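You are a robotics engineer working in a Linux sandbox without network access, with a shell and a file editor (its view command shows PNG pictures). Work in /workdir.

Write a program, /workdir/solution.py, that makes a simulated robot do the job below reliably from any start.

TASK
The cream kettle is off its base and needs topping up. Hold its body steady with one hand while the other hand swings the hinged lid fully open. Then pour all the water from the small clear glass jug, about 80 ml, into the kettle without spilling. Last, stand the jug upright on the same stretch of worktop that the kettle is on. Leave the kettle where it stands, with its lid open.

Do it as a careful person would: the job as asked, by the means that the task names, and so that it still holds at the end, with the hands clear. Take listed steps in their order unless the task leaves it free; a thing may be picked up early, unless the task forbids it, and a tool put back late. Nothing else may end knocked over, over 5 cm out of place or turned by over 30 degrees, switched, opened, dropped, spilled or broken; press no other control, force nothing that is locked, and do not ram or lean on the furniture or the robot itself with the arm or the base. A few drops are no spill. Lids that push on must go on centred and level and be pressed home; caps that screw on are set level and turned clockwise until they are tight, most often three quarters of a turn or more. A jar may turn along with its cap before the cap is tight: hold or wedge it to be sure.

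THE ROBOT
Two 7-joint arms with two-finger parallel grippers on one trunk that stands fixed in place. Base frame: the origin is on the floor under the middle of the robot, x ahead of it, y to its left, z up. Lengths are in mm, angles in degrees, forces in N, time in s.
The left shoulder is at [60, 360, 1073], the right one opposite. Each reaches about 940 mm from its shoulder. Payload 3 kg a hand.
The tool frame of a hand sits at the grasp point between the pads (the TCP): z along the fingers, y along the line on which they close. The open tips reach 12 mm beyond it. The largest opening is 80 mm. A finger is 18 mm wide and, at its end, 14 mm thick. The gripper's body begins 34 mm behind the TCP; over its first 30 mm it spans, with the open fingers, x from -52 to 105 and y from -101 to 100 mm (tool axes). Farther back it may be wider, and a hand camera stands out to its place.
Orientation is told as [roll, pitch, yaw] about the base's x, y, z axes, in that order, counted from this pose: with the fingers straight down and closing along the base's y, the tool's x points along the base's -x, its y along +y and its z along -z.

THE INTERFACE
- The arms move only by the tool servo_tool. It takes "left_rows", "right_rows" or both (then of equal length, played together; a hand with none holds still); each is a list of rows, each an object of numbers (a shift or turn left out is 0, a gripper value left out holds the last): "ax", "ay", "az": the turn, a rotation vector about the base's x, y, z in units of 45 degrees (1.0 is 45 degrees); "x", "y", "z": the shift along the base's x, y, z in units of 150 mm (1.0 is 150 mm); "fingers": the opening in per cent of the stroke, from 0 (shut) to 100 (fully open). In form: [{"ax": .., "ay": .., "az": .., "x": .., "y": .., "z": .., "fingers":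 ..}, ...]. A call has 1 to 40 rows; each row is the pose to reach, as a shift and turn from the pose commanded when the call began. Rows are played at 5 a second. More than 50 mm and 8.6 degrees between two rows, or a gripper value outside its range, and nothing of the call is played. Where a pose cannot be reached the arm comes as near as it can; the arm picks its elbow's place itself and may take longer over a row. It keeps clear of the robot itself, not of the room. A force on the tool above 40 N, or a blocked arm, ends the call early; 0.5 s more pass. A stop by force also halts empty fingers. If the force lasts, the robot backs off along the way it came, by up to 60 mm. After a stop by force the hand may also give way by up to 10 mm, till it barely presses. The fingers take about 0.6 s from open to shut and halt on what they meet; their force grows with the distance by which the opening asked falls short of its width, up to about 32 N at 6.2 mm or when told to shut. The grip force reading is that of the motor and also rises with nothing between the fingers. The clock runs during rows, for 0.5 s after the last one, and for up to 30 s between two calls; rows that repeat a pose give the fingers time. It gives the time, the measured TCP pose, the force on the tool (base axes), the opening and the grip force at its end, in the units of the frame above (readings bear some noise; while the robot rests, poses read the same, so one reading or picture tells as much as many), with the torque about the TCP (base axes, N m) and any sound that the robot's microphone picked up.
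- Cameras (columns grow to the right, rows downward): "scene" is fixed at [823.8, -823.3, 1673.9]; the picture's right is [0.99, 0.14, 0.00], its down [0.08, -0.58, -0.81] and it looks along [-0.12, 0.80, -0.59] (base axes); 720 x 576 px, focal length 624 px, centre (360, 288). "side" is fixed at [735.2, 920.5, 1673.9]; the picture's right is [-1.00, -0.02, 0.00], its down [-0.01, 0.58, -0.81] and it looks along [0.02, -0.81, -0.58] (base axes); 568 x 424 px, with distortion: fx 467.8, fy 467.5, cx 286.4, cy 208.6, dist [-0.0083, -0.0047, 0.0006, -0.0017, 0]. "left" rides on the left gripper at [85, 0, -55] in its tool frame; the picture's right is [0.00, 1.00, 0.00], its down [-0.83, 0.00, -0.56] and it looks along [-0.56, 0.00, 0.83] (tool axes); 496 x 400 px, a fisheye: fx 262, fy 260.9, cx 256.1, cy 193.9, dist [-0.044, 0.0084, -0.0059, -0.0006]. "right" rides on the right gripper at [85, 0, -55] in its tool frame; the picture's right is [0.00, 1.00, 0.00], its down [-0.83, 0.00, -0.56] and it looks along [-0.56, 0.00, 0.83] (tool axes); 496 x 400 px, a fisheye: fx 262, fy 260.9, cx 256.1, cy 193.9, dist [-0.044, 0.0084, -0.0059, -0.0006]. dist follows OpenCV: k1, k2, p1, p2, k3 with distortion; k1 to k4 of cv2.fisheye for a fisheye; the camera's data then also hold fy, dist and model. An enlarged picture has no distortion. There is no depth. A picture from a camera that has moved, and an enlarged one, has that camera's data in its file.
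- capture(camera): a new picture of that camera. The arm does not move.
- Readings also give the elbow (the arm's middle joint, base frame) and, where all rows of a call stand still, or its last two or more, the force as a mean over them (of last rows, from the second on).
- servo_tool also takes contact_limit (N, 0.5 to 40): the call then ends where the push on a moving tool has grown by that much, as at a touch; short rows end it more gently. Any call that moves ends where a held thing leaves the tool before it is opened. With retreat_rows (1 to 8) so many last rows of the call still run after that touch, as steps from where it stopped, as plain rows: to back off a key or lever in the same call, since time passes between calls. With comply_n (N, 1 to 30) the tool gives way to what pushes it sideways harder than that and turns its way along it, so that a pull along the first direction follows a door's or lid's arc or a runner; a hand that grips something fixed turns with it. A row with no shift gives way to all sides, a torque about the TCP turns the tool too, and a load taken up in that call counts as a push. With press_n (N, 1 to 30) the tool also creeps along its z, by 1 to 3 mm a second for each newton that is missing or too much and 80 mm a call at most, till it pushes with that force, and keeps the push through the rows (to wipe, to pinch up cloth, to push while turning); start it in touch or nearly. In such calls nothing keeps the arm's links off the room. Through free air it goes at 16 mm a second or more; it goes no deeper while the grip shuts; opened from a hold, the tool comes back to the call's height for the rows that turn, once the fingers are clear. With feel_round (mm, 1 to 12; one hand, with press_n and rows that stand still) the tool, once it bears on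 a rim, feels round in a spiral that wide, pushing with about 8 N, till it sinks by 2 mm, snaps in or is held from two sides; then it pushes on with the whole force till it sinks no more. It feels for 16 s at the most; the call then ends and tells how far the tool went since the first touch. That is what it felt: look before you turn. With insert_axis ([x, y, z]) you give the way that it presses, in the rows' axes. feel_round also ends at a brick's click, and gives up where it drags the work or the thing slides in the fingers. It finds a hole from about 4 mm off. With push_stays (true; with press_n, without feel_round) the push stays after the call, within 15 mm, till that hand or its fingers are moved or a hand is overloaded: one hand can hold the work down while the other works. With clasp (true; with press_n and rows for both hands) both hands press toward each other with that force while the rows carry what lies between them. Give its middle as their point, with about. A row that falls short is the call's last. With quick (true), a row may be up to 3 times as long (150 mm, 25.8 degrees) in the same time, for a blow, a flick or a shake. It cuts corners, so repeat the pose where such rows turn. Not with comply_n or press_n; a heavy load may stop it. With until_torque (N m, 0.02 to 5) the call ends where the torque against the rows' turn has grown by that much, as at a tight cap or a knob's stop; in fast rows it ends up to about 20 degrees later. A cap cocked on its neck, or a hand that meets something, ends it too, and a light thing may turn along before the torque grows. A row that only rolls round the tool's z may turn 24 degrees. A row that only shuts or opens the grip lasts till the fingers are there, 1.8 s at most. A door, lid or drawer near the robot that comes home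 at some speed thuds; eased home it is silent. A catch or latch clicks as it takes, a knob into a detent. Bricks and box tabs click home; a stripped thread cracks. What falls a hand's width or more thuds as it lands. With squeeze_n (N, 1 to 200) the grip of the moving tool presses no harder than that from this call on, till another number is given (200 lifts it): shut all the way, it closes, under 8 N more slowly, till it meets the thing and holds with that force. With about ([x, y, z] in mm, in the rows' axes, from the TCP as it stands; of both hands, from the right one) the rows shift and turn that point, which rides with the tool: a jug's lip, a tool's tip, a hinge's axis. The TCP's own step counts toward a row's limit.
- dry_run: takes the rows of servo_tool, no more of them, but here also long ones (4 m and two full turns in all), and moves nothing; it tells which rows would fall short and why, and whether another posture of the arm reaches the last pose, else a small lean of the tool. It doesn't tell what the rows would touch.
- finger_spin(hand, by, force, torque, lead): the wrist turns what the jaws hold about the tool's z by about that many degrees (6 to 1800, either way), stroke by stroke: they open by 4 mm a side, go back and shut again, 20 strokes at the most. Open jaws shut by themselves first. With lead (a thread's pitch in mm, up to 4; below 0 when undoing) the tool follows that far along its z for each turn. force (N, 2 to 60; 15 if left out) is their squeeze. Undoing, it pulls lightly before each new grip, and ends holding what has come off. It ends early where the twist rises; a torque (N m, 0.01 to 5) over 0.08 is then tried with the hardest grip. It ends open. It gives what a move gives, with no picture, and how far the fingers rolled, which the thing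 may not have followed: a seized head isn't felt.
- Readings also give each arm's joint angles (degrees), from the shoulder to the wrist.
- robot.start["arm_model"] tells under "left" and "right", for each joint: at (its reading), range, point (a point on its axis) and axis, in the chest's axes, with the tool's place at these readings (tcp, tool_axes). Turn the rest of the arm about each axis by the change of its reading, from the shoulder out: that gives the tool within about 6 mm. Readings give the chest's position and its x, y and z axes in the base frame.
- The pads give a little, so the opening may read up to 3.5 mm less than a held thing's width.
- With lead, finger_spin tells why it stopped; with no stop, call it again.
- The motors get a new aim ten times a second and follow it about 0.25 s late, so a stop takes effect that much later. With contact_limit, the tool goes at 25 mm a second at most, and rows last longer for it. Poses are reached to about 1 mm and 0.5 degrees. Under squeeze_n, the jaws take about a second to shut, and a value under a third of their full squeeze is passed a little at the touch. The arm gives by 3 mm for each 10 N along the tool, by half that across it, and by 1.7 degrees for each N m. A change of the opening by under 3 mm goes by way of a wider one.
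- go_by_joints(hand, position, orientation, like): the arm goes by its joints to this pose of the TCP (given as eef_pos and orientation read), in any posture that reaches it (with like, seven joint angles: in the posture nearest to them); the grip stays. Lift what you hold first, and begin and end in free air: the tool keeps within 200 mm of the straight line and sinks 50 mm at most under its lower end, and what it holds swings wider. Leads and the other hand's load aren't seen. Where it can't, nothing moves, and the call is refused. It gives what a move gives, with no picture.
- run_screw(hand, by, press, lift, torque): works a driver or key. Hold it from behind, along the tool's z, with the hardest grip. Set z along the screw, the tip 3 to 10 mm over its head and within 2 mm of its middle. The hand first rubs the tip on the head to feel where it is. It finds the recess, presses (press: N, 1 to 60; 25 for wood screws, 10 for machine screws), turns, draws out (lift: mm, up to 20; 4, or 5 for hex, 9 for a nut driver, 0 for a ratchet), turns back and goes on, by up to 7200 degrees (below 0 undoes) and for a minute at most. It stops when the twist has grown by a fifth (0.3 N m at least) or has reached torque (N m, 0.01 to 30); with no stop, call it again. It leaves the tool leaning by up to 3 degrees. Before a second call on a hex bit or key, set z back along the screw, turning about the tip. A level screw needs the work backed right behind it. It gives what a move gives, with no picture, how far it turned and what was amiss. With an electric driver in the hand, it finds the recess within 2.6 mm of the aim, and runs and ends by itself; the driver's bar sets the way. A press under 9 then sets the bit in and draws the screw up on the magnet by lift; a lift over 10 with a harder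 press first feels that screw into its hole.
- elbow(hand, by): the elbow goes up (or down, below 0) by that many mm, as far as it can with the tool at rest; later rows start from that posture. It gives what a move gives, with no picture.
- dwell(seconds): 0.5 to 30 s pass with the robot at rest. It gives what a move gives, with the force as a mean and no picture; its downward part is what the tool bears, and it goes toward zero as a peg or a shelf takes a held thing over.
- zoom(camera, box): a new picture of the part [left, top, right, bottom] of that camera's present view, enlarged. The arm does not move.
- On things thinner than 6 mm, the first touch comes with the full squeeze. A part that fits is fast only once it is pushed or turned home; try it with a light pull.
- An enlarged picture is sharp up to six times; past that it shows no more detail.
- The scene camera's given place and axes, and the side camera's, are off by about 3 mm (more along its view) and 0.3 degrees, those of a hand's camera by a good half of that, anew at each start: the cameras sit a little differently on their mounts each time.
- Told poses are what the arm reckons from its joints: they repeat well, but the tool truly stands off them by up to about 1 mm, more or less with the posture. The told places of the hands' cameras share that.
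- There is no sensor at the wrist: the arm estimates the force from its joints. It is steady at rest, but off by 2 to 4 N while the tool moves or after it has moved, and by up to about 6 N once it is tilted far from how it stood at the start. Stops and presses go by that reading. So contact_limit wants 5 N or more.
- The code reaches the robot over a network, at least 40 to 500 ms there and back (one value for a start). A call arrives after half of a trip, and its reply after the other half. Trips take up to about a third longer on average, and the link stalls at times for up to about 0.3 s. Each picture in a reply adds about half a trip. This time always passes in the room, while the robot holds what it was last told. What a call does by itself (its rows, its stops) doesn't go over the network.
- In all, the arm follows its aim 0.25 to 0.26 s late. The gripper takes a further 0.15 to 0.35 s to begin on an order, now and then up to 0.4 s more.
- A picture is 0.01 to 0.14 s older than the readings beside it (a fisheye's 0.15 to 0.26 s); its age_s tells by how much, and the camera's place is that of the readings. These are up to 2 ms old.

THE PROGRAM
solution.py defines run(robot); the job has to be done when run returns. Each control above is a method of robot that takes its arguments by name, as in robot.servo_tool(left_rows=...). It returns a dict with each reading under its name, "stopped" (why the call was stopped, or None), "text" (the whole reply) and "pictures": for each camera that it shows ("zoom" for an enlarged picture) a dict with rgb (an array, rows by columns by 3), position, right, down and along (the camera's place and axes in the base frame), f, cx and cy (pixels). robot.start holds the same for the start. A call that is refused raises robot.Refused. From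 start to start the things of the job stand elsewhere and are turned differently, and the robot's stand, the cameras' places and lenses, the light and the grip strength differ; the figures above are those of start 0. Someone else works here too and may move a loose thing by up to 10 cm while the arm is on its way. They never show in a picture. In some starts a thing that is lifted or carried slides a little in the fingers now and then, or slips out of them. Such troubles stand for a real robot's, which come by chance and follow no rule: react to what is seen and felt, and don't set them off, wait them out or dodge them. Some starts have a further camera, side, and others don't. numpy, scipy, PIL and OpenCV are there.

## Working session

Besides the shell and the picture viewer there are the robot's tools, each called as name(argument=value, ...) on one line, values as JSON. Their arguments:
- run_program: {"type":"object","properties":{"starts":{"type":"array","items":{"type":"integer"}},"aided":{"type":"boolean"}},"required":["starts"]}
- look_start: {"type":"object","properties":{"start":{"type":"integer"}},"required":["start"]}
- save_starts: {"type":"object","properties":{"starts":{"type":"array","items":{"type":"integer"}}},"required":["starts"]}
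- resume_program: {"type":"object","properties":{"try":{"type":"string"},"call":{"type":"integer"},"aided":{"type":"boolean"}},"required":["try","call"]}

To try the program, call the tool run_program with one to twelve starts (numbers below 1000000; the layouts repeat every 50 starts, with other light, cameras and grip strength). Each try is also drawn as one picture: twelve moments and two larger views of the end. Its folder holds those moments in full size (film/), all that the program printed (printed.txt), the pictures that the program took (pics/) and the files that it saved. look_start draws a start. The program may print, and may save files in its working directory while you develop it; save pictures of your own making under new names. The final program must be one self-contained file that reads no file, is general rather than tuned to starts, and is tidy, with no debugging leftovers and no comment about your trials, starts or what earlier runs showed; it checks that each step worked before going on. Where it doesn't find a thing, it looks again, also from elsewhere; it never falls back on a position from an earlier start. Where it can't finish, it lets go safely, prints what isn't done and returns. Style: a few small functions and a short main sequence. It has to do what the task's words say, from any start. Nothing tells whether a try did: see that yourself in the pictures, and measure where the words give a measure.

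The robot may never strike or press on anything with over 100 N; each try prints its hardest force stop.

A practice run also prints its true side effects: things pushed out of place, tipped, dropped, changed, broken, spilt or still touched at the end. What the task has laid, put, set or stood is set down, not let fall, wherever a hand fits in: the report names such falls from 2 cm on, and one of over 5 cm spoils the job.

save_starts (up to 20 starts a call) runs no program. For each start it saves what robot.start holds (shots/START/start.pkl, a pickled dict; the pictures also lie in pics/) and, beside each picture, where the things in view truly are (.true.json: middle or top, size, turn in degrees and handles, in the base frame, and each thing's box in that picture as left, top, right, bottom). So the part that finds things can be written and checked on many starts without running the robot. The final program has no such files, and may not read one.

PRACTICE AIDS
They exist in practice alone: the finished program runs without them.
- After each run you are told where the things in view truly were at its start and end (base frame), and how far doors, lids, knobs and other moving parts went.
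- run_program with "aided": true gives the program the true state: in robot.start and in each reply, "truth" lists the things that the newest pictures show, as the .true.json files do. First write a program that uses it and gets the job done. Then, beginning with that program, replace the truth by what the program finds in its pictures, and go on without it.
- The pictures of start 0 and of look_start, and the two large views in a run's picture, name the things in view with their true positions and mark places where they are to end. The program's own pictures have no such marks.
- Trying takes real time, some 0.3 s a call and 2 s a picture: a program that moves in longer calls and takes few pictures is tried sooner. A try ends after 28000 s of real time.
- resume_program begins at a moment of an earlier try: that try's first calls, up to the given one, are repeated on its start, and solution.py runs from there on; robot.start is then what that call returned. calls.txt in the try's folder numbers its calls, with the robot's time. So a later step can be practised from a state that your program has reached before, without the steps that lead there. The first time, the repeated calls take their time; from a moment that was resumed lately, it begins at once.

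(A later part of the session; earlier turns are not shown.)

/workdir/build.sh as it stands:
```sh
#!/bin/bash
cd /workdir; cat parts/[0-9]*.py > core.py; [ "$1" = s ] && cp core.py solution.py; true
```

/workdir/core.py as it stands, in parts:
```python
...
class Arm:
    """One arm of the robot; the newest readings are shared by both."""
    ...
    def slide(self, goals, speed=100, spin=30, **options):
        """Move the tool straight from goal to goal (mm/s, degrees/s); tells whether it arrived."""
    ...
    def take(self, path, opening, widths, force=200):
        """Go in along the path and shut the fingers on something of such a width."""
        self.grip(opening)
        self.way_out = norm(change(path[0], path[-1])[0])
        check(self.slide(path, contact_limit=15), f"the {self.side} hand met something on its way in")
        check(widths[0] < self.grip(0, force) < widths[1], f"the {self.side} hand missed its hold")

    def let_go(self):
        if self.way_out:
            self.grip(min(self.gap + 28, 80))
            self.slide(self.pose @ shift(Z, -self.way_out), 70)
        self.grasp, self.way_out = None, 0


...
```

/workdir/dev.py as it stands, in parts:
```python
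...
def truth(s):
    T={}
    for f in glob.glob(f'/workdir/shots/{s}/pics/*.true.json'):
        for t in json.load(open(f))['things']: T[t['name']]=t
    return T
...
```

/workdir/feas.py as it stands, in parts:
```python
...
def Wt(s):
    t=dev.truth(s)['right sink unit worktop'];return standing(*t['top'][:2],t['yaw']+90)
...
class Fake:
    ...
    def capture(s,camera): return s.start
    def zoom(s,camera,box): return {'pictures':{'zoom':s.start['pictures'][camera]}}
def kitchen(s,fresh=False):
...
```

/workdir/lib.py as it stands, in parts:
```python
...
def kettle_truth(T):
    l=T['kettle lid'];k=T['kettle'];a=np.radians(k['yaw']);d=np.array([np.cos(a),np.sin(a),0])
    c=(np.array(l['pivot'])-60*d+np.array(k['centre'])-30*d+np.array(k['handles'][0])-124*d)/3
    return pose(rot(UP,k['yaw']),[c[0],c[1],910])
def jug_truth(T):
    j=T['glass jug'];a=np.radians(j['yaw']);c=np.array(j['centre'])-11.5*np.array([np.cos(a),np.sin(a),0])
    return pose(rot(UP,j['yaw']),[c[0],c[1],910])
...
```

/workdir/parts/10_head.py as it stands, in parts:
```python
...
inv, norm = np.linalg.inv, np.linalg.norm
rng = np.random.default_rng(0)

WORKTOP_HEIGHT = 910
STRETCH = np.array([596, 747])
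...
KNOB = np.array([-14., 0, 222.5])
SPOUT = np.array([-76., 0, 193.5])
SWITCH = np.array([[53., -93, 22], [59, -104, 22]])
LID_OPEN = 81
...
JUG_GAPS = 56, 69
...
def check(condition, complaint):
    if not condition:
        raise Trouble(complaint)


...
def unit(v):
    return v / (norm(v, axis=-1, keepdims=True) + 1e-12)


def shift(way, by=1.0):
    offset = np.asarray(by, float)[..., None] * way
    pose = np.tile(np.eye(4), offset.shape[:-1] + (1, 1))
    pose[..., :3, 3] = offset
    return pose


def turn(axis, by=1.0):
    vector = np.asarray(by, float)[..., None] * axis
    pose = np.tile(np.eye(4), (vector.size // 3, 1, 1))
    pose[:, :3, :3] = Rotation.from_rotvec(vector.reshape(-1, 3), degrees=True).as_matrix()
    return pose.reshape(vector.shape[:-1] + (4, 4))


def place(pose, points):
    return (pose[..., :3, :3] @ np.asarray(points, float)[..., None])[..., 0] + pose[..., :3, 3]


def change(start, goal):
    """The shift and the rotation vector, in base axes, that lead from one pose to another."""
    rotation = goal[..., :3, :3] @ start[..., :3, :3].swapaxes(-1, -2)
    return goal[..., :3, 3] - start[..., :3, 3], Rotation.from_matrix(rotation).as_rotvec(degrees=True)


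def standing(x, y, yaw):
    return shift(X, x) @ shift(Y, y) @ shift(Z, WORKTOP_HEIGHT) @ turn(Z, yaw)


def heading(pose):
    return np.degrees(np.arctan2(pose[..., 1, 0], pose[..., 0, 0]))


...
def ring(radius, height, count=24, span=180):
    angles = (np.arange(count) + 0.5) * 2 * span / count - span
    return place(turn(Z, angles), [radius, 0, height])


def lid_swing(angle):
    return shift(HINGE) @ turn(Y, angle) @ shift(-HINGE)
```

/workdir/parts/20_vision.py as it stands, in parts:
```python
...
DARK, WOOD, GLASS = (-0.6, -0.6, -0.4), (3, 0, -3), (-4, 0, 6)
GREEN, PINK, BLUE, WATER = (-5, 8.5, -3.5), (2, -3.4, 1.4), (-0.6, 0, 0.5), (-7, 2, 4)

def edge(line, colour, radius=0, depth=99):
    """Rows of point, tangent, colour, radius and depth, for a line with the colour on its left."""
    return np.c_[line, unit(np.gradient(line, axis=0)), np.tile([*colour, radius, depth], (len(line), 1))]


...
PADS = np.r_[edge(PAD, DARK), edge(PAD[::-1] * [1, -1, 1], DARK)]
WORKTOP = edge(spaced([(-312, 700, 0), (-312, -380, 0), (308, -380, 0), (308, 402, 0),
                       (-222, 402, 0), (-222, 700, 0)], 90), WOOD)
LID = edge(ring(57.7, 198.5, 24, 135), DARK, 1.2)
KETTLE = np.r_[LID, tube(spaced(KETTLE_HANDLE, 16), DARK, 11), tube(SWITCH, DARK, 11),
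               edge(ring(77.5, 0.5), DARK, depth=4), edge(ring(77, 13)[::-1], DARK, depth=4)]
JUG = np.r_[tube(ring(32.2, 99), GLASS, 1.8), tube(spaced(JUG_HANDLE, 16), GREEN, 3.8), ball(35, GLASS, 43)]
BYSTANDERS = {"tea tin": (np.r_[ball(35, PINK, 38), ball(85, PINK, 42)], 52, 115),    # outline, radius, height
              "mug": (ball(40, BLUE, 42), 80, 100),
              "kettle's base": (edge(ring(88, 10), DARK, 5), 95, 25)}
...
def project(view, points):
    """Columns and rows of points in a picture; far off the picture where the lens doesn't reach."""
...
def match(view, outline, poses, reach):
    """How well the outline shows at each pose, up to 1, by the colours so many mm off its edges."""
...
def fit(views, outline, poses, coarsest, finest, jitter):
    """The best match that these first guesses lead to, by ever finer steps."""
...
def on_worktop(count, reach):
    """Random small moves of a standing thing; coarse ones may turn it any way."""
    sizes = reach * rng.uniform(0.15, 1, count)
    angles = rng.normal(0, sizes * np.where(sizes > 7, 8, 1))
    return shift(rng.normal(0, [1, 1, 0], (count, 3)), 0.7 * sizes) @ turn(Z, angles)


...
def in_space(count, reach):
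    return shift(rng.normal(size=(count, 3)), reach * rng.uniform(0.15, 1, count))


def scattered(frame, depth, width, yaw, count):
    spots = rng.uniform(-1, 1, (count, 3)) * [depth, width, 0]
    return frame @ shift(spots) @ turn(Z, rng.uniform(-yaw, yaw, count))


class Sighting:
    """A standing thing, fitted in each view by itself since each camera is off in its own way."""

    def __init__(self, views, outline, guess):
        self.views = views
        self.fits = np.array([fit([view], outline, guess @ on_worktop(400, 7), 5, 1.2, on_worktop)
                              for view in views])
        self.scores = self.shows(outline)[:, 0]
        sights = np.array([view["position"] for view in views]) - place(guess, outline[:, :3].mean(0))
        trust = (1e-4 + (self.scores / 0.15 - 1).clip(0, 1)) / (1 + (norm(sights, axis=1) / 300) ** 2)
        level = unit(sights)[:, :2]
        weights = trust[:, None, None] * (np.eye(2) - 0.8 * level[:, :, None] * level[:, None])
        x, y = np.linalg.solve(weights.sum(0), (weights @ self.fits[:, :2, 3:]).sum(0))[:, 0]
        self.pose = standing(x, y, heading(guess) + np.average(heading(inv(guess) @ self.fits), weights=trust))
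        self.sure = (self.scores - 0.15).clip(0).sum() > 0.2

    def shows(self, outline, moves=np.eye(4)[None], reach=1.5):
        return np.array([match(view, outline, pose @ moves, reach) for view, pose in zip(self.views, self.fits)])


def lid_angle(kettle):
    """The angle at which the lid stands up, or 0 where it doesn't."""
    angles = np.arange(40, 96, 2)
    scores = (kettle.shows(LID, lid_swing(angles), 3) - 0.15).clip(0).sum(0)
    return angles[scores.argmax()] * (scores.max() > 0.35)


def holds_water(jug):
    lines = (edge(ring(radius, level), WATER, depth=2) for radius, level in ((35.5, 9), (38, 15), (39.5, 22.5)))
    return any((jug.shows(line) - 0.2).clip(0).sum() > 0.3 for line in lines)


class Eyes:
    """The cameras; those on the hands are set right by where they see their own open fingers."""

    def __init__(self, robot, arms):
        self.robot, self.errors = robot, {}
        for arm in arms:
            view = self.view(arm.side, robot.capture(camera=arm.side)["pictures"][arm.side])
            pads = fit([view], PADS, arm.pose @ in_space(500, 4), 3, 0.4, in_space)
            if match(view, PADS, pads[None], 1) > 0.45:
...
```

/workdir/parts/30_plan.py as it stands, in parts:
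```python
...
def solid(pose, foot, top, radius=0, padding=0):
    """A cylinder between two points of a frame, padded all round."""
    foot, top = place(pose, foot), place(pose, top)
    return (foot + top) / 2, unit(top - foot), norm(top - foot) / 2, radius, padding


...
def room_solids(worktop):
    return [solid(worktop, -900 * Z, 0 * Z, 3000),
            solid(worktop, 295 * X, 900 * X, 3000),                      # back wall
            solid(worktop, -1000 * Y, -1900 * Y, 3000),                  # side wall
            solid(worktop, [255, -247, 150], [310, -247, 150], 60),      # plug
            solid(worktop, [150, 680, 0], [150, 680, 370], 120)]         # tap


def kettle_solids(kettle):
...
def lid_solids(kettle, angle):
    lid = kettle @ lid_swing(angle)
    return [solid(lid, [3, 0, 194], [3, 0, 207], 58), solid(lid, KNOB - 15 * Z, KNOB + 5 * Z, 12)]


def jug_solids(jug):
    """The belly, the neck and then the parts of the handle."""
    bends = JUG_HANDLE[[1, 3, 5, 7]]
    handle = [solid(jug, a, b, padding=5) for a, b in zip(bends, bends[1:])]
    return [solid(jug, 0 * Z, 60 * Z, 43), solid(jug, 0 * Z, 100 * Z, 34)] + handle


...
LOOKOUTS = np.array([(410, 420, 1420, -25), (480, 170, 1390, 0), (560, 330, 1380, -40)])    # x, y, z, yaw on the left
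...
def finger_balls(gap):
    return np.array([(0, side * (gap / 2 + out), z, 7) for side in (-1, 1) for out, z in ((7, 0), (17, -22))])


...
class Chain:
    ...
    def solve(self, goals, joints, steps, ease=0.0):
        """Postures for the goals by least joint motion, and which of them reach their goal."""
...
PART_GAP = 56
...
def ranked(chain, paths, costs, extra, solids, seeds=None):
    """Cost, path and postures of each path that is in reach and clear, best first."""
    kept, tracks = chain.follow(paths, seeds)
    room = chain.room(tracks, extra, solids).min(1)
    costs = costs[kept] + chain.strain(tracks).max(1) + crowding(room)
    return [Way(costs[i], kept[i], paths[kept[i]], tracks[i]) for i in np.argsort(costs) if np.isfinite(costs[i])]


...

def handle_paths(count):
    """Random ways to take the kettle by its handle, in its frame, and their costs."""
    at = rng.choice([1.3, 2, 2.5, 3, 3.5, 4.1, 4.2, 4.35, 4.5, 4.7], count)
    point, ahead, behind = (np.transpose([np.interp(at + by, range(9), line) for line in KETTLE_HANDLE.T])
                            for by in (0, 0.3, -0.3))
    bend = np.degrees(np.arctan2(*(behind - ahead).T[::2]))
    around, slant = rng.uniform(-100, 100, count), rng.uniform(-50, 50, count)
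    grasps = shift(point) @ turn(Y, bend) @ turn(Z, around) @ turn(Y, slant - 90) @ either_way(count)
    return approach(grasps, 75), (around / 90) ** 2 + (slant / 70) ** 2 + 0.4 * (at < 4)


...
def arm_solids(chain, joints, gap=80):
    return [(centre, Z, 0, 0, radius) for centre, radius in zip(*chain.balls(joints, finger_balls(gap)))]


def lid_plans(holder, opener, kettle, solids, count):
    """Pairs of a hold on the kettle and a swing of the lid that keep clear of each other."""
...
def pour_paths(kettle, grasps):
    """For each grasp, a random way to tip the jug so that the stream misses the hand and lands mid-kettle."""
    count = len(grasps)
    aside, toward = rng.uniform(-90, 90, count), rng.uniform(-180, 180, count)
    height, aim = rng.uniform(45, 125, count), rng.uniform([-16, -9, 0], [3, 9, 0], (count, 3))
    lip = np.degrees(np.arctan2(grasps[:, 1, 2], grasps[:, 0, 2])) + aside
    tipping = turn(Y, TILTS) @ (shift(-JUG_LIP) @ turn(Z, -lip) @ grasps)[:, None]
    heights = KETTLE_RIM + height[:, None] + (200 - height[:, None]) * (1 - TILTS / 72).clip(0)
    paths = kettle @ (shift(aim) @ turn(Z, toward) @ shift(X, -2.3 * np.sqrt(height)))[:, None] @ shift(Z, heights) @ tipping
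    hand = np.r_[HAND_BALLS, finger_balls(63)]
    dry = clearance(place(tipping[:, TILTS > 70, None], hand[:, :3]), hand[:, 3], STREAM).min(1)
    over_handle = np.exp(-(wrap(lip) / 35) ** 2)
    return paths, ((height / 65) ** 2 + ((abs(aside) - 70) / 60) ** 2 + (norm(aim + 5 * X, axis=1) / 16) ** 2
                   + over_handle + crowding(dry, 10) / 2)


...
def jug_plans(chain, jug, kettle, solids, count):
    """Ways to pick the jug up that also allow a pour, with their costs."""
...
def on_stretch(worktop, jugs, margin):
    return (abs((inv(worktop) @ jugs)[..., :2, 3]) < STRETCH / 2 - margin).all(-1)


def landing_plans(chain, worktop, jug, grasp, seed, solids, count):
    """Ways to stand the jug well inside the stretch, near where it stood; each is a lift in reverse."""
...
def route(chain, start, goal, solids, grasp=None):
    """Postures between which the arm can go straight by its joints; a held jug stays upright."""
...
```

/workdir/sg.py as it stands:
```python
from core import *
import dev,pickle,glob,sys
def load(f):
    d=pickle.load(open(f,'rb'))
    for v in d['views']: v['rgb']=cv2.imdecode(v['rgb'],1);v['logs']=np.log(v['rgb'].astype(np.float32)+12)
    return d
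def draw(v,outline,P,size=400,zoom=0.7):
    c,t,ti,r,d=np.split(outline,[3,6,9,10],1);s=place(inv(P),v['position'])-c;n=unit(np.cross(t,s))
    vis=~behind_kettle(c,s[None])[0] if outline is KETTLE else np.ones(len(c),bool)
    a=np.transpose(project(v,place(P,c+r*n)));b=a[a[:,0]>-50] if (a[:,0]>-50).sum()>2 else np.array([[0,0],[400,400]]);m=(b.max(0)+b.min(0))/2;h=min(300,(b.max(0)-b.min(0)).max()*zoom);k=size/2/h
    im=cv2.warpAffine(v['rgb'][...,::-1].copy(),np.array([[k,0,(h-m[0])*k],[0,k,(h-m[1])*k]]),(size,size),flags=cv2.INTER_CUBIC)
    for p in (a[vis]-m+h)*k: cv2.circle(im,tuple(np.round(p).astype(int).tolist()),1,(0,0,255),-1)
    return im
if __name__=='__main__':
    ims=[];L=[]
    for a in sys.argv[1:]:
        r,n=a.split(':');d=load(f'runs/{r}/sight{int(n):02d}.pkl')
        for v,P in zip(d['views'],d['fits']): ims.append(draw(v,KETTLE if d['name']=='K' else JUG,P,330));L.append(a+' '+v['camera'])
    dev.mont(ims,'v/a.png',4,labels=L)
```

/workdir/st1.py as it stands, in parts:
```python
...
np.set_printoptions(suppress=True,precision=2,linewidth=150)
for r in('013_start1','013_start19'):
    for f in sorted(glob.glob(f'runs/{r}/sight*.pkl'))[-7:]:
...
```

View /workdir/v/a.png

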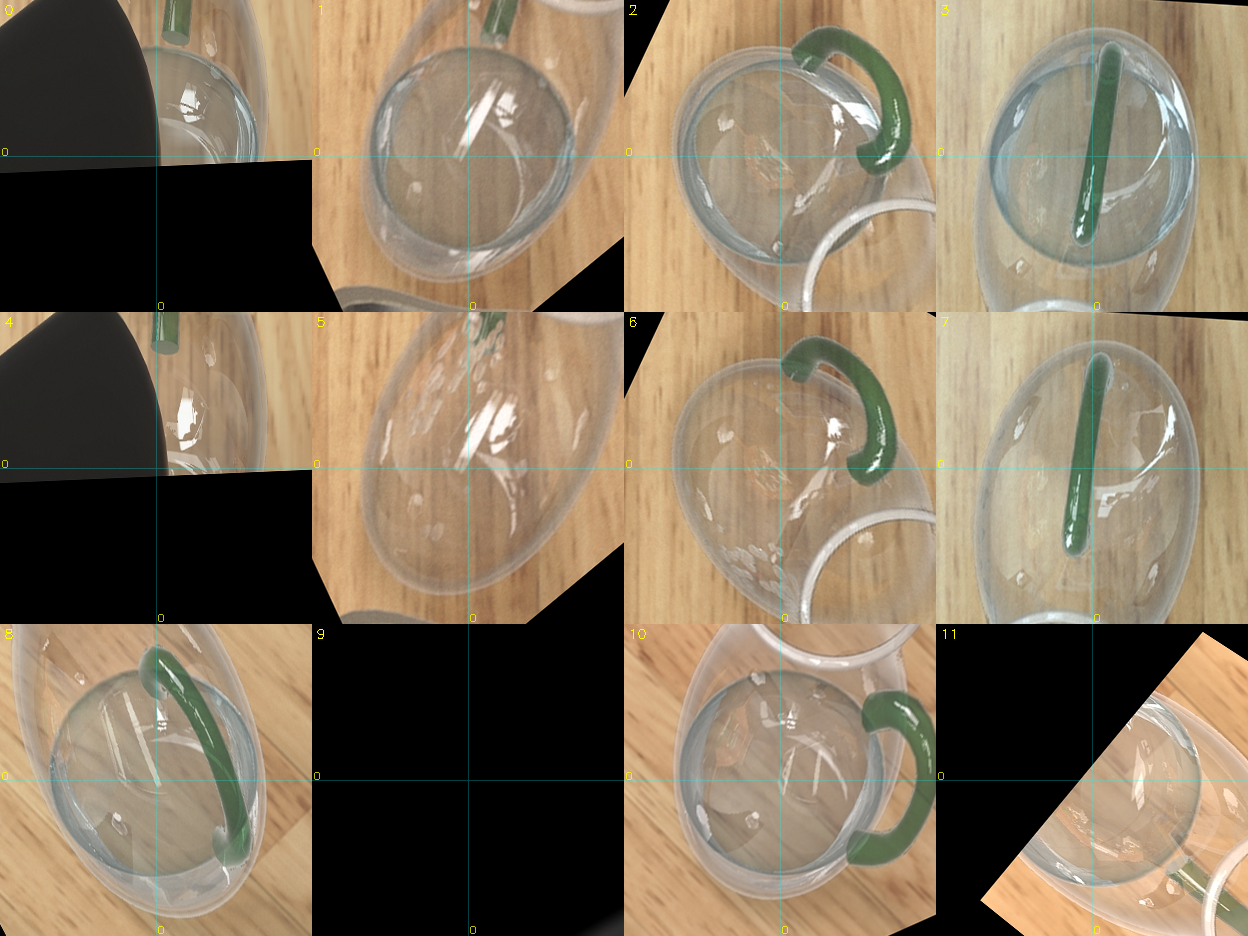

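```bash
cd /workdir && python3 - <<'EOF'
s=open('/workdir/parts/20_vision.py').read()
a=s.index('class Sighting')
s=s[:a]+'''class Sighting:
    """A standing thing, fitted in each view by itself since each camera is off in its own way."""

    def __init__(self, views, outline, guess):
        self.views, self.outline = views, outline
        self.fits = np.array([fit([view], outline, guess @ on_worktop(400, 7), 5, 1.2, on_worktop)
                              for view in views])
        self.scores = np.concatenate([match(view, outline, pose[None], 1.5) for view, pose in self])
        sights = np.array([view["position"] for view in views]) - place(guess, outline[:, :3].mean(0))
        trust = (1e-4 + (self.scores / 0.15 - 1).clip(0, 1)) / (1 + (norm(sights, axis=1) / 300) ** 2)
        level = unit(sights)[:, :2]
        weights = trust[:, None, None] * (np.eye(2) - 0.8 * level[:, :, None] * level[:, None])
        x, y = np.linalg.solve(weights.sum(0), (weights @ self.fits[:, :2, 3:]).sum(0))[:, 0]
        self.pose = standing(x, y, heading(guess) + np.average(heading(inv(guess) @ self.fits), weights=trust))
        self.fits[self.scores < 0.17] = self.pose
        self.sure = (self.scores - 0.15).clip(0).mean() > 0.04

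    def __iter__(self):
        return zip(self.views, self.fits)

    def has_moved(self, views, hand):
        """Whether new views fit another place clearly better; only that hand's camera has changed its own."""
        views = [{**view, "position": view["position"] + (view["camera"] != hand) * change(pose, self.pose)[0]}
                 for view, pose in zip(views, self.fits)]
        now = fit(views, self.outline, scattered(self.pose, 120, 120, 40, 2500), 10, 2, on_worktop)
        here, there = sum(match(view, self.outline, np.array([self.pose, now]), 2) for view in views)
        offset, rotation = change(self.pose, now)
        return here < 0.2 or (there > here + 0.1 and (norm(offset) > 4 or norm(rotation) > 5))


def lid_angle(kettle):
    """The angle at which the lid stands up, or 0 where it doesn't."""
    angles = np.arange(40, 96, 2)
    scores = sum((match(view, LID, pose @ lid_swing(angles), 5) - 0.15).clip(0) for view, pose in kettle)
    return angles[scores.argmax()] * (scores.max() > 0.3)


def holds_water(jug):
    """Whether the far edge of a water surface shows in the jug, at any level."""
    facing = [pose @ turn(Z, bearing(-place(inv(pose), view["position"]))) for view, pose in jug]
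    edges = [edge(ring(np.interp(level, [5, 10, 23], [31, 35.5, 39.5]), level, 16, 55), WATER, depth=1)
             for level in range(5, 25)]
    return any(sum(match(view, far_edge, pose[None], 1.2)[0] > 0.3 for view, pose in zip(jug.views, facing))
               for far_edge in edges)


class Eyes:
    """The cameras; those on the hands are set right by where they see their own open fingers."""

    def __init__(self, robot, arms):
        self.robot, self.errors = robot, {}
        for arm in arms:
            view = self.view(arm.side, robot.start["pictures"][arm.side])
            pads = fit([view], PADS, arm.pose @ in_space(500, 4), 3, 0.4, in_space)
            if match(view, PADS, pads[None], 1) > 0.45:
                self.errors[arm.side] = view["axes"] @ change(arm.pose, pads)[0]

    def view(self, camera, picture):
        axes = np.array([picture[name] for name in ("right", "down", "along")])
        return {**picture, "camera": camera, "axes": axes, "logs": np.log(picture["rgb"].astype(np.float32) + 12),
                "position": picture["position"] - self.errors.get(camera, np.zeros(3)) @ axes}

    def capture(self, camera):
        return self.view(camera, self.robot.capture(camera=camera)["pictures"][camera])

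    def overview(self):
        return [self.capture(camera) for camera in self.robot.start["pictures"]]

    def close_up(self, view, points):
        """An enlarged picture round the points, or the same one where they aren't in it."""
        pixels, size = np.array(project(view, points)), view["rgb"].shape[1::-1]
        low, high = pixels.min(1).clip(0, size), pixels.max(1).clip(0, size)
        if (high - low).min() < 25 or pixels.min() < -50:
            return view
        reply = self.robot.zoom(camera=view["camera"], box=np.r_[low, high].astype(int).tolist())
        return self.view(view["camera"], reply["pictures"]["zoom"])

    def inspect_jug(self, views, guess):
        bounds = place(guess, np.r_[ring(60, -5), ring(75, 105)])
        return Sighting([self.close_up(view, bounds) for view in views], JUG, guess)

'''
s=s.replace("(-7, 2, 4)","(-7, 1, 3)")
open('/workdir/parts/20_vision.py','w').write(s)

s=open('/workdir/parts/10_head.py').read()
s=s.replace('''def heading(pose):
    return np.degrees(np.arctan2(pose[..., 1, 0], pose[..., 0, 0]))
''','''def bearing(vector):
    return np.degrees(np.arctan2(vector[..., 1], vector[..., 0]))


def heading(pose):
    return bearing(pose[..., 0])
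''').replace("[-76., 0, 193.5]","[-76., 0, 195]")
open('/workdir/parts/10_head.py','w').write(s)

s=open('/workdir/parts/30_plan.py').read()
s=s.replace("np.degrees(np.arctan2(grasps[:, 1, 2], grasps[:, 0, 2])) + aside","bearing(grasps[..., 2]) + aside")
s=s.replace('''def handle_paths''','''def viewing_plans(chain, target, solids, count):
    """Postures from which the hand's camera has a free, steep view of a point."""
    slant, (around, roll) = rng.uniform(0, 40, count), rng.uniform(-180, 180, (2, count))
    camera = shift(np.array([85, 0, -55])) @ turn(Y, -24)
    poses = shift(target) @ turn(Z, around) @ turn(Y, 180 - slant) @ turn(Z, roll) @ shift(Z, -250) @ inv(camera)
    sight = np.c_[place(camera, np.outer([60, 110, 160], Z)), [30, 35, 40]]
    ways = ranked(chain, poses[:, None], (slant / 25) ** 2, np.r_[finger_balls(80), sight], solids)
    return [(way.cost, way.joints[0]) for way in ways]


def handle_paths''')
open('/workdir/parts/30_plan.py','w').write(s)
EOF
cat > parts/50_steps.py <<'EOF'

# ---------------------------------------------------------------- the job

class Kitchen:
    """The arms, the cameras and what was last seen of the things."""

    def __init__(self, robot):
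        readings = dict(robot.start)
        self.robot, self.arms = robot, [Arm(robot, side, readings) for side in ("left", "right")]
        self.eyes = Eyes(robot, self.arms)
        self.worktop = self.kettle = self.jug = None
        self.fixtures, self.lid = [], 0
        self.lid_open = self.jug_empty = self.jug_placed = False

    def find(self, views, outline, coarsest, count):
        guesses = scattered(self.worktop @ shift(Y, 40), 300, 430, 180, count)
        return fit(views, outline, guesses, coarsest, coarsest / 3, on_worktop)

    def survey(self):
        views = self.eyes.overview()
        if self.worktop is None:
            found = fit(views, WORKTOP, scattered(standing(550, 0, 0), 500, 850, 100, 6000), 80, 8, on_floor)
            check(sum(match(view, WORKTOP, found[None], 8) for view in views) > 0.6, "the worktop isn't seen")
            self.worktop = found
        self.fixtures = room_solids(self.worktop) + [solid(self.find(views, outline, 21, 2000), 0 * Z, height * Z, radius)
                                                     for outline, radius, height in BYSTANDERS.values()]
        kettle = Sighting(views, KETTLE, self.find(views, KETTLE, 16, 5000))
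        check(kettle.sure, "the kettle isn't seen")
        self.kettle, self.lid = kettle, lid_angle(kettle)
        self.lid_open = self.lid > 72
        jug = Sighting(views, JUG, self.find(views, JUG, 12, 9000))
        check(jug.sure, "the jug isn't seen standing")
        self.jug = jug
        self.jug_empty = self.jug_empty and not holds_water(self.eyes.inspect_jug(views, jug.pose))
        self.jug_placed = self.jug_empty and on_stretch(self.worktop, jug.pose, 45)

    def measure(self, thing, top):
        """Sharpen a thing's pose by a close look from above."""
        joints, arm = best_plan(
            lambda count: [(*plan, a) for a in self.arms
                           for plan in viewing_plans(a.chain, place(thing.pose, top), self.obstacles(a), count)],
            "no hand can look at the thing from above")
        self.go(arm, joints)
        self.robot.dwell(seconds=0.5)
        views = [self.eyes.capture(arm.side)]
        seen = self.eyes.inspect_jug(views, thing.pose) if thing is self.jug else Sighting(views, KETTLE, thing.pose)
        check(seen.sure, "a closer look doesn't show the thing where it was")
        thing.pose = seen.pose
        self.go(arm, arm.chain.rest)

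    def confirm(self, thing, arm, name):
        check(not thing.has_moved(self.eyes.overview(), arm.side), f"the {name} isn't where it was")

    def other_arm(self, arm):
        other = self.arms[arm is self.arms[0]]
        return arm_solids(other.chain, other.joints, other.gap)

    def obstacles(self, arm):
        solids = self.fixtures + self.other_arm(arm)
        if self.kettle:
            solids += kettle_solids(self.kettle.pose) + lid_solids(self.kettle.pose, self.lid)
        return solids + (jug_solids(self.jug.pose) if self.jug and arm.grasp is None else [])

    def go(self, arm, joints):
        if abs(joints - arm.joints).max() > 8:
            arm.swing(route(arm.chain, arm.joints, joints, self.obstacles(arm), arm.grasp))

    def undone(self):
        steps = (("opening the lid", self.lid_open), ("pouring the water", self.jug_empty),
                 ("standing the jug down", self.jug_placed))
        return [name for name, done in steps if not done]


def best_plan(planner, complaint):
    """The cheapest plan; the search widens while it has found only awkward ones."""
    plans = []
    for count, enough in ((700, 7), (1500, 11), (1500, 14), (1500, 0)):
        plans = sorted(plans + planner(count), key=lambda plan: plan[0])[:1]
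        if plans and plans[0][0] < enough:
            break
    check(plans, complaint)
    return plans[0][1:]


def open_lid(kitchen):
    kitchen.measure(kitchen.kettle, [40, 0, 200])
    kettle, solids = kitchen.kettle.pose, kitchen.fixtures + jug_solids(kitchen.jug.pose)
    hold, swing, holder, opener = best_plan(
        lambda count: [(*plan, a, b) for a, b in (kitchen.arms, kitchen.arms[::-1])
                       for plan in lid_plans(a.chain, b.chain, kettle, solids, count)],
        "the kettle is out of reach for two hands")
    by_spout = (inv(kettle) @ hold.path[-1])[0, 3] < 0
    kitchen.go(holder, hold.joints[0])
    kitchen.confirm(kitchen.kettle, holder, "kettle")
    holder.take(hold.path, *((36, (3, 19)) if by_spout else (PART_GAP, (18, 29))))
    kitchen.go(opener, swing.joints[0])
    opener.take(swing.path[:4], PART_GAP, (19, 27), 13)
    kitchen.lid = LID_OPEN
    check(opener.slide(swing.path[4:12], 25, 15) and opener.gap > 10, "the lid didn't follow the hand")
    for arm in (opener, holder):
        arm.let_go()
        kitchen.go(arm, arm.chain.rest)


def pour_water(kitchen):
    kitchen.measure(kitchen.jug, [10, 0, 100])
    kettle, jug = kitchen.kettle.pose, kitchen.jug.pose
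    pick, pour, arm = best_plan(
        lambda count: [(*plan, a) for a in kitchen.arms
                       for plan in jug_plans(a.chain, jug, kettle, kitchen.fixtures + kitchen.other_arm(a), count)],
        "the jug is out of reach for a pour")
    kitchen.go(arm, pick.joints[0])
    kitchen.confirm(kitchen.jug, arm, "jug")
    arm.take(pick.path[:4], 80, JUG_GAPS)
    arm.grasp, kitchen.lift_posture = inv(jug) @ pick.path[3], pick.joints[-1]
    check(arm.slide(pick.path[4:], 45) and arm.gap > JUG_GAPS[0], "the jug didn't come up with the hand")
    if not kitchen.jug_empty:
        kitchen.go(arm, pour.joints[0])
        kitchen.confirm(kitchen.kettle, arm, "kettle")
        kitchen.jug_empty = arm.slide(pour.path[:7], 60, 20) and arm.slide(pour.path[7:], 60, 6)
        kitchen.robot.dwell(seconds=1.5)
        reached = norm(change(arm.pose, pour.path)[1], axis=1).argmin()
        check(arm.slide(pour.path[reached::-1]) and kitchen.jug_empty, "the pour was cut short")
    stand_jug(kitchen, arm)


def stand_jug(kitchen, arm):
    landing, = best_plan(
        lambda count: [(way.cost, way) for way in landing_plans(
            arm.chain, kitchen.worktop, kitchen.jug.pose, arm.grasp, kitchen.lift_posture, kitchen.obstacles(arm), count)],
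        "there is no free place for the jug")
    kitchen.go(arm, landing.joints[-1])
    arm.slide([landing.path[-1], shift(Z, 20) @ landing.path[3]], 50)
    arm.slide(shift(Z, -1) @ landing.path[3], 15, contact_limit=8)
    check(norm(change(arm.pose, landing.path[3])[0]) < 15, "the jug didn't reach the worktop")
    kitchen.jug.pose = landing.path[3] @ inv(arm.grasp)
    arm.let_go()


def clear_hands(kitchen):
    """Stand a held jug down, let go of everything and raise the hands, the upper one first."""
    for arm in sorted(kitchen.arms, key=lambda arm: -arm.pose[2, 3]):
        if arm.grasp is not None and arm.gap > 3:
            stand_jug(kitchen, arm)
        arm.let_go()
        kitchen.go(arm, arm.chain.rest)


def look_around(kitchen, lookout=0):
    """Survey the worktop, if need be from other places."""
    for arm in kitchen.arms:
        kitchen.go(arm, arm.chain.lookouts[lookout])
    try:
        kitchen.survey()
    except Trouble:
        if lookout + 1 == len(LOOKOUTS):
            raise
        look_around(kitchen, lookout + 1)
        clear_hands(kitchen)


def run(robot):
    kitchen = Kitchen(robot)
    for tries_left in range(TRIES, -1, -1):
        try:
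            clear_hands(kitchen)
            look_around(kitchen)
            if not kitchen.undone() or not tries_left:
                break
            (pour_water if kitchen.lid_open else open_lid)(kitchen)
        except (Trouble, robot.Refused) as trouble:
            print(f"Setback: {trouble}.")
    print(f"Not done: {', '.join(kitchen.undone())}." if kitchen.undone() else "Done.")
EOF
sed -i 's/^WORKTOP_HEIGHT = 910/TRIES = 10\nWORKTOP_HEIGHT = 910/' parts/10_head.py; ./build.sh
cat > st2.py <<'EOF'
from sg import *
import feas,os
np.set_printoptions(suppress=True,precision=2,linewidth=150)
def overviews(r):
    s=int(r.split('start')[1]);k=Kitchen(feas.Fake(s));F=sorted(f for f in glob.glob(f'runs/{r}/pics/*.png') if '/000_' not in f);n=len(k.robot.start['pictures'])
    for i,f in enumerate(F):
        c=[g.split('_')[-1][:-4] for g in F[i:i+n]]
        if c==list(k.robot.start['pictures']): yield k,f,[k.eyes.view(a,dev.load(g)) for a,g in zip(c,F[i:i+n])]
if __name__=='__main__':
  for r,s in(('013_start1',1),('013_start19',19)):
    T=dev.truth(s);K=dev.kettle_truth(T);J=dev.jug_truth(T);prev=None
    for k,f,V in list(overviews(r))[-11 if s==1 else -6:]:
        S=Sighting(V,KETTLE,fit(V,KETTLE,K@on_worktop(500,7),7,4,on_worktop));A=np.arange(40,96,2)
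        M=np.array([match(v,LID,p@lid_swing(A),5) for v,p in S]);k.worktop=feas.Wt(s)
        G=Sighting(V,JUG,k.find(V,JUG,12,9000));home=all(v['position'][2]>1400 for v in V)
        print(f[-13:-10],home,S.scores,M.max(1),A[M.argmax(1)],lid_angle(S),'| J',round(norm(change(J,G.pose)[0])),G.scores,G.sure,Sighting(V,JUG,J).scores, '' if home or not prev else [p.has_moved(V,'left' if s==1 else 'right') for p in prev])
        if home: prev=S,G
EOF
python3 st2.py | sed 's/np\.//g'
```

```text
082 True [0.32 0.25 0.16 0.24] [ 0.58  0.22 -0.21 -0.1 ] [84 78 40 44] 80 | J 4 [0.45 0.15 0.43 0.42] True [0.45 0.15 0.42 0.42] 
099 False [0.32 0.27 0.14 0.24] [ 0.58  0.24 -0.46 -0.1 ] [84 80 40 44] 80 | J 5 [0.42 0.13 0.   0.42] True [0.41 0.13 0.   0.42] [False_, False_]
118 True [0.45 0.36 0.22 0.28] [0.06 0.19 0.01 0.17] [40 40 44 80] 0 | J 4 [0.5  0.14 0.43 0.42] True [0.51 0.14 0.43 0.42] 
135 False [0.45 0.36 0.17 0.27] [0.05 0.19 0.11 0.16] [90 40 40 78] 0 | J 4 [0.46 0.13 0.   0.41] True [0.46 0.13 0.   0.41] [False_, False_]
147 False [0.42 0.11 0.13 0.26] [0.06 0.25 0.1  0.15] [94 52 94 66] 0 | J 5 [-0.04  0.27  0.    0.4 ] True [-0.02  0.27  0.    0.4 ] [False_, False_]
168 True [0.29 0.26 0.15 0.24] [ 0.58  0.24 -0.21 -0.11] [88 78 40 40] 82 | J 4 [0.47 0.15 0.42 0.41] True [0.47 0.15 0.42 0.41] 
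183 False [0.28 0.26 0.33 0.09] [ 0.59  0.2   0.08 -0.06] [88 76 52 44] 88 | J 6 [0.49 0.16 0.35 0.19] True [0.49 0.16 0.34 0.19] [False_, False_]
197 False [0.28 0.26 0.08 0.24] [ 0.55  0.2   0.03 -0.08] [88 76 94 94] 88 | J 324 [ 0.12 -0.07  0.    0.02] False [-0.05 -0.06  0.   -0.07] [False_, True_]
209 False [0.3  0.26 0.04 0.24] [ 0.56  0.19 -0.04 -0.11] [88 78 92 40] 88 | J 351 [-0.01 -0.06 -0.01  0.07] False [-0.04 -0.08  0.07 -0.06] [False_, True_]
220 False [0.29 0.25 0.24 0.1 ] [ 0.58  0.23  0.01 -0.06] [88 76 46 44] 88 | J 329 [ 0.15 -0.07  0.   -0.01] False [ 0.15 -0.03  0.07  0.18] [False_, True_]
232 True [0.3  0.26 0.15 0.24] [ 0.58  0.22 -0.19 -0.1 ] [88 76 40 40] 88 | J 4 [0.52 0.12 0.41 0.39] True [0.52 0.12 0.41 0.39] 
349 False [0.21 0.13 0.15 0.34] [ 0.13 -0.07  0.31  0.22] [40 58 50 90] 0 | J 189 [ 0.21 -0.07  0.    0.09] False [ 0.15 -0.08  0.    0.5 ] 
360 True [0.44 0.22 0.31 0.37] [ 0.1   0.18 -0.02  0.01] [58 94 40 94] 0 | J 1 [ 0.03 -0.05  0.54  0.5 ] True [ 0.56 -0.05  0.54  0.5 ] 
374 False [0.27 0.24 0.3  0.37] [0.07 0.22 0.01 0.14] [40 40 40 94] 0 | J 2 [ 0.56 -0.09  0.54  0.49] True [ 0.56 -0.09  0.54  0.49] [False_, False_]
385 False [0.21 0.15 0.15 0.34] [0.11 0.18 0.34 0.26] [40 78 58 88] 0 | J 189 [ 0.2  -0.08  0.    0.09] False [ 0.16 -0.08  0.    0.5 ] [False_, False_]
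403 True [0.38 0.19 0.23 0.33] [ 0.45  0.47  0.05 -0.12] [78 90 40 40] 78 | J 2 [ 0.57 -0.06  0.53  0.49] True [ 0.57 -0.06  0.53  0.49] 
416 True [0.38 0.22 0.18 0.33] [ 0.45  0.43  0.6  -0.11] [78 92 84 40] 84 | J 3 [0.55 0.   0.42 0.49] True [0.55 0.   0.42 0.49] 
```

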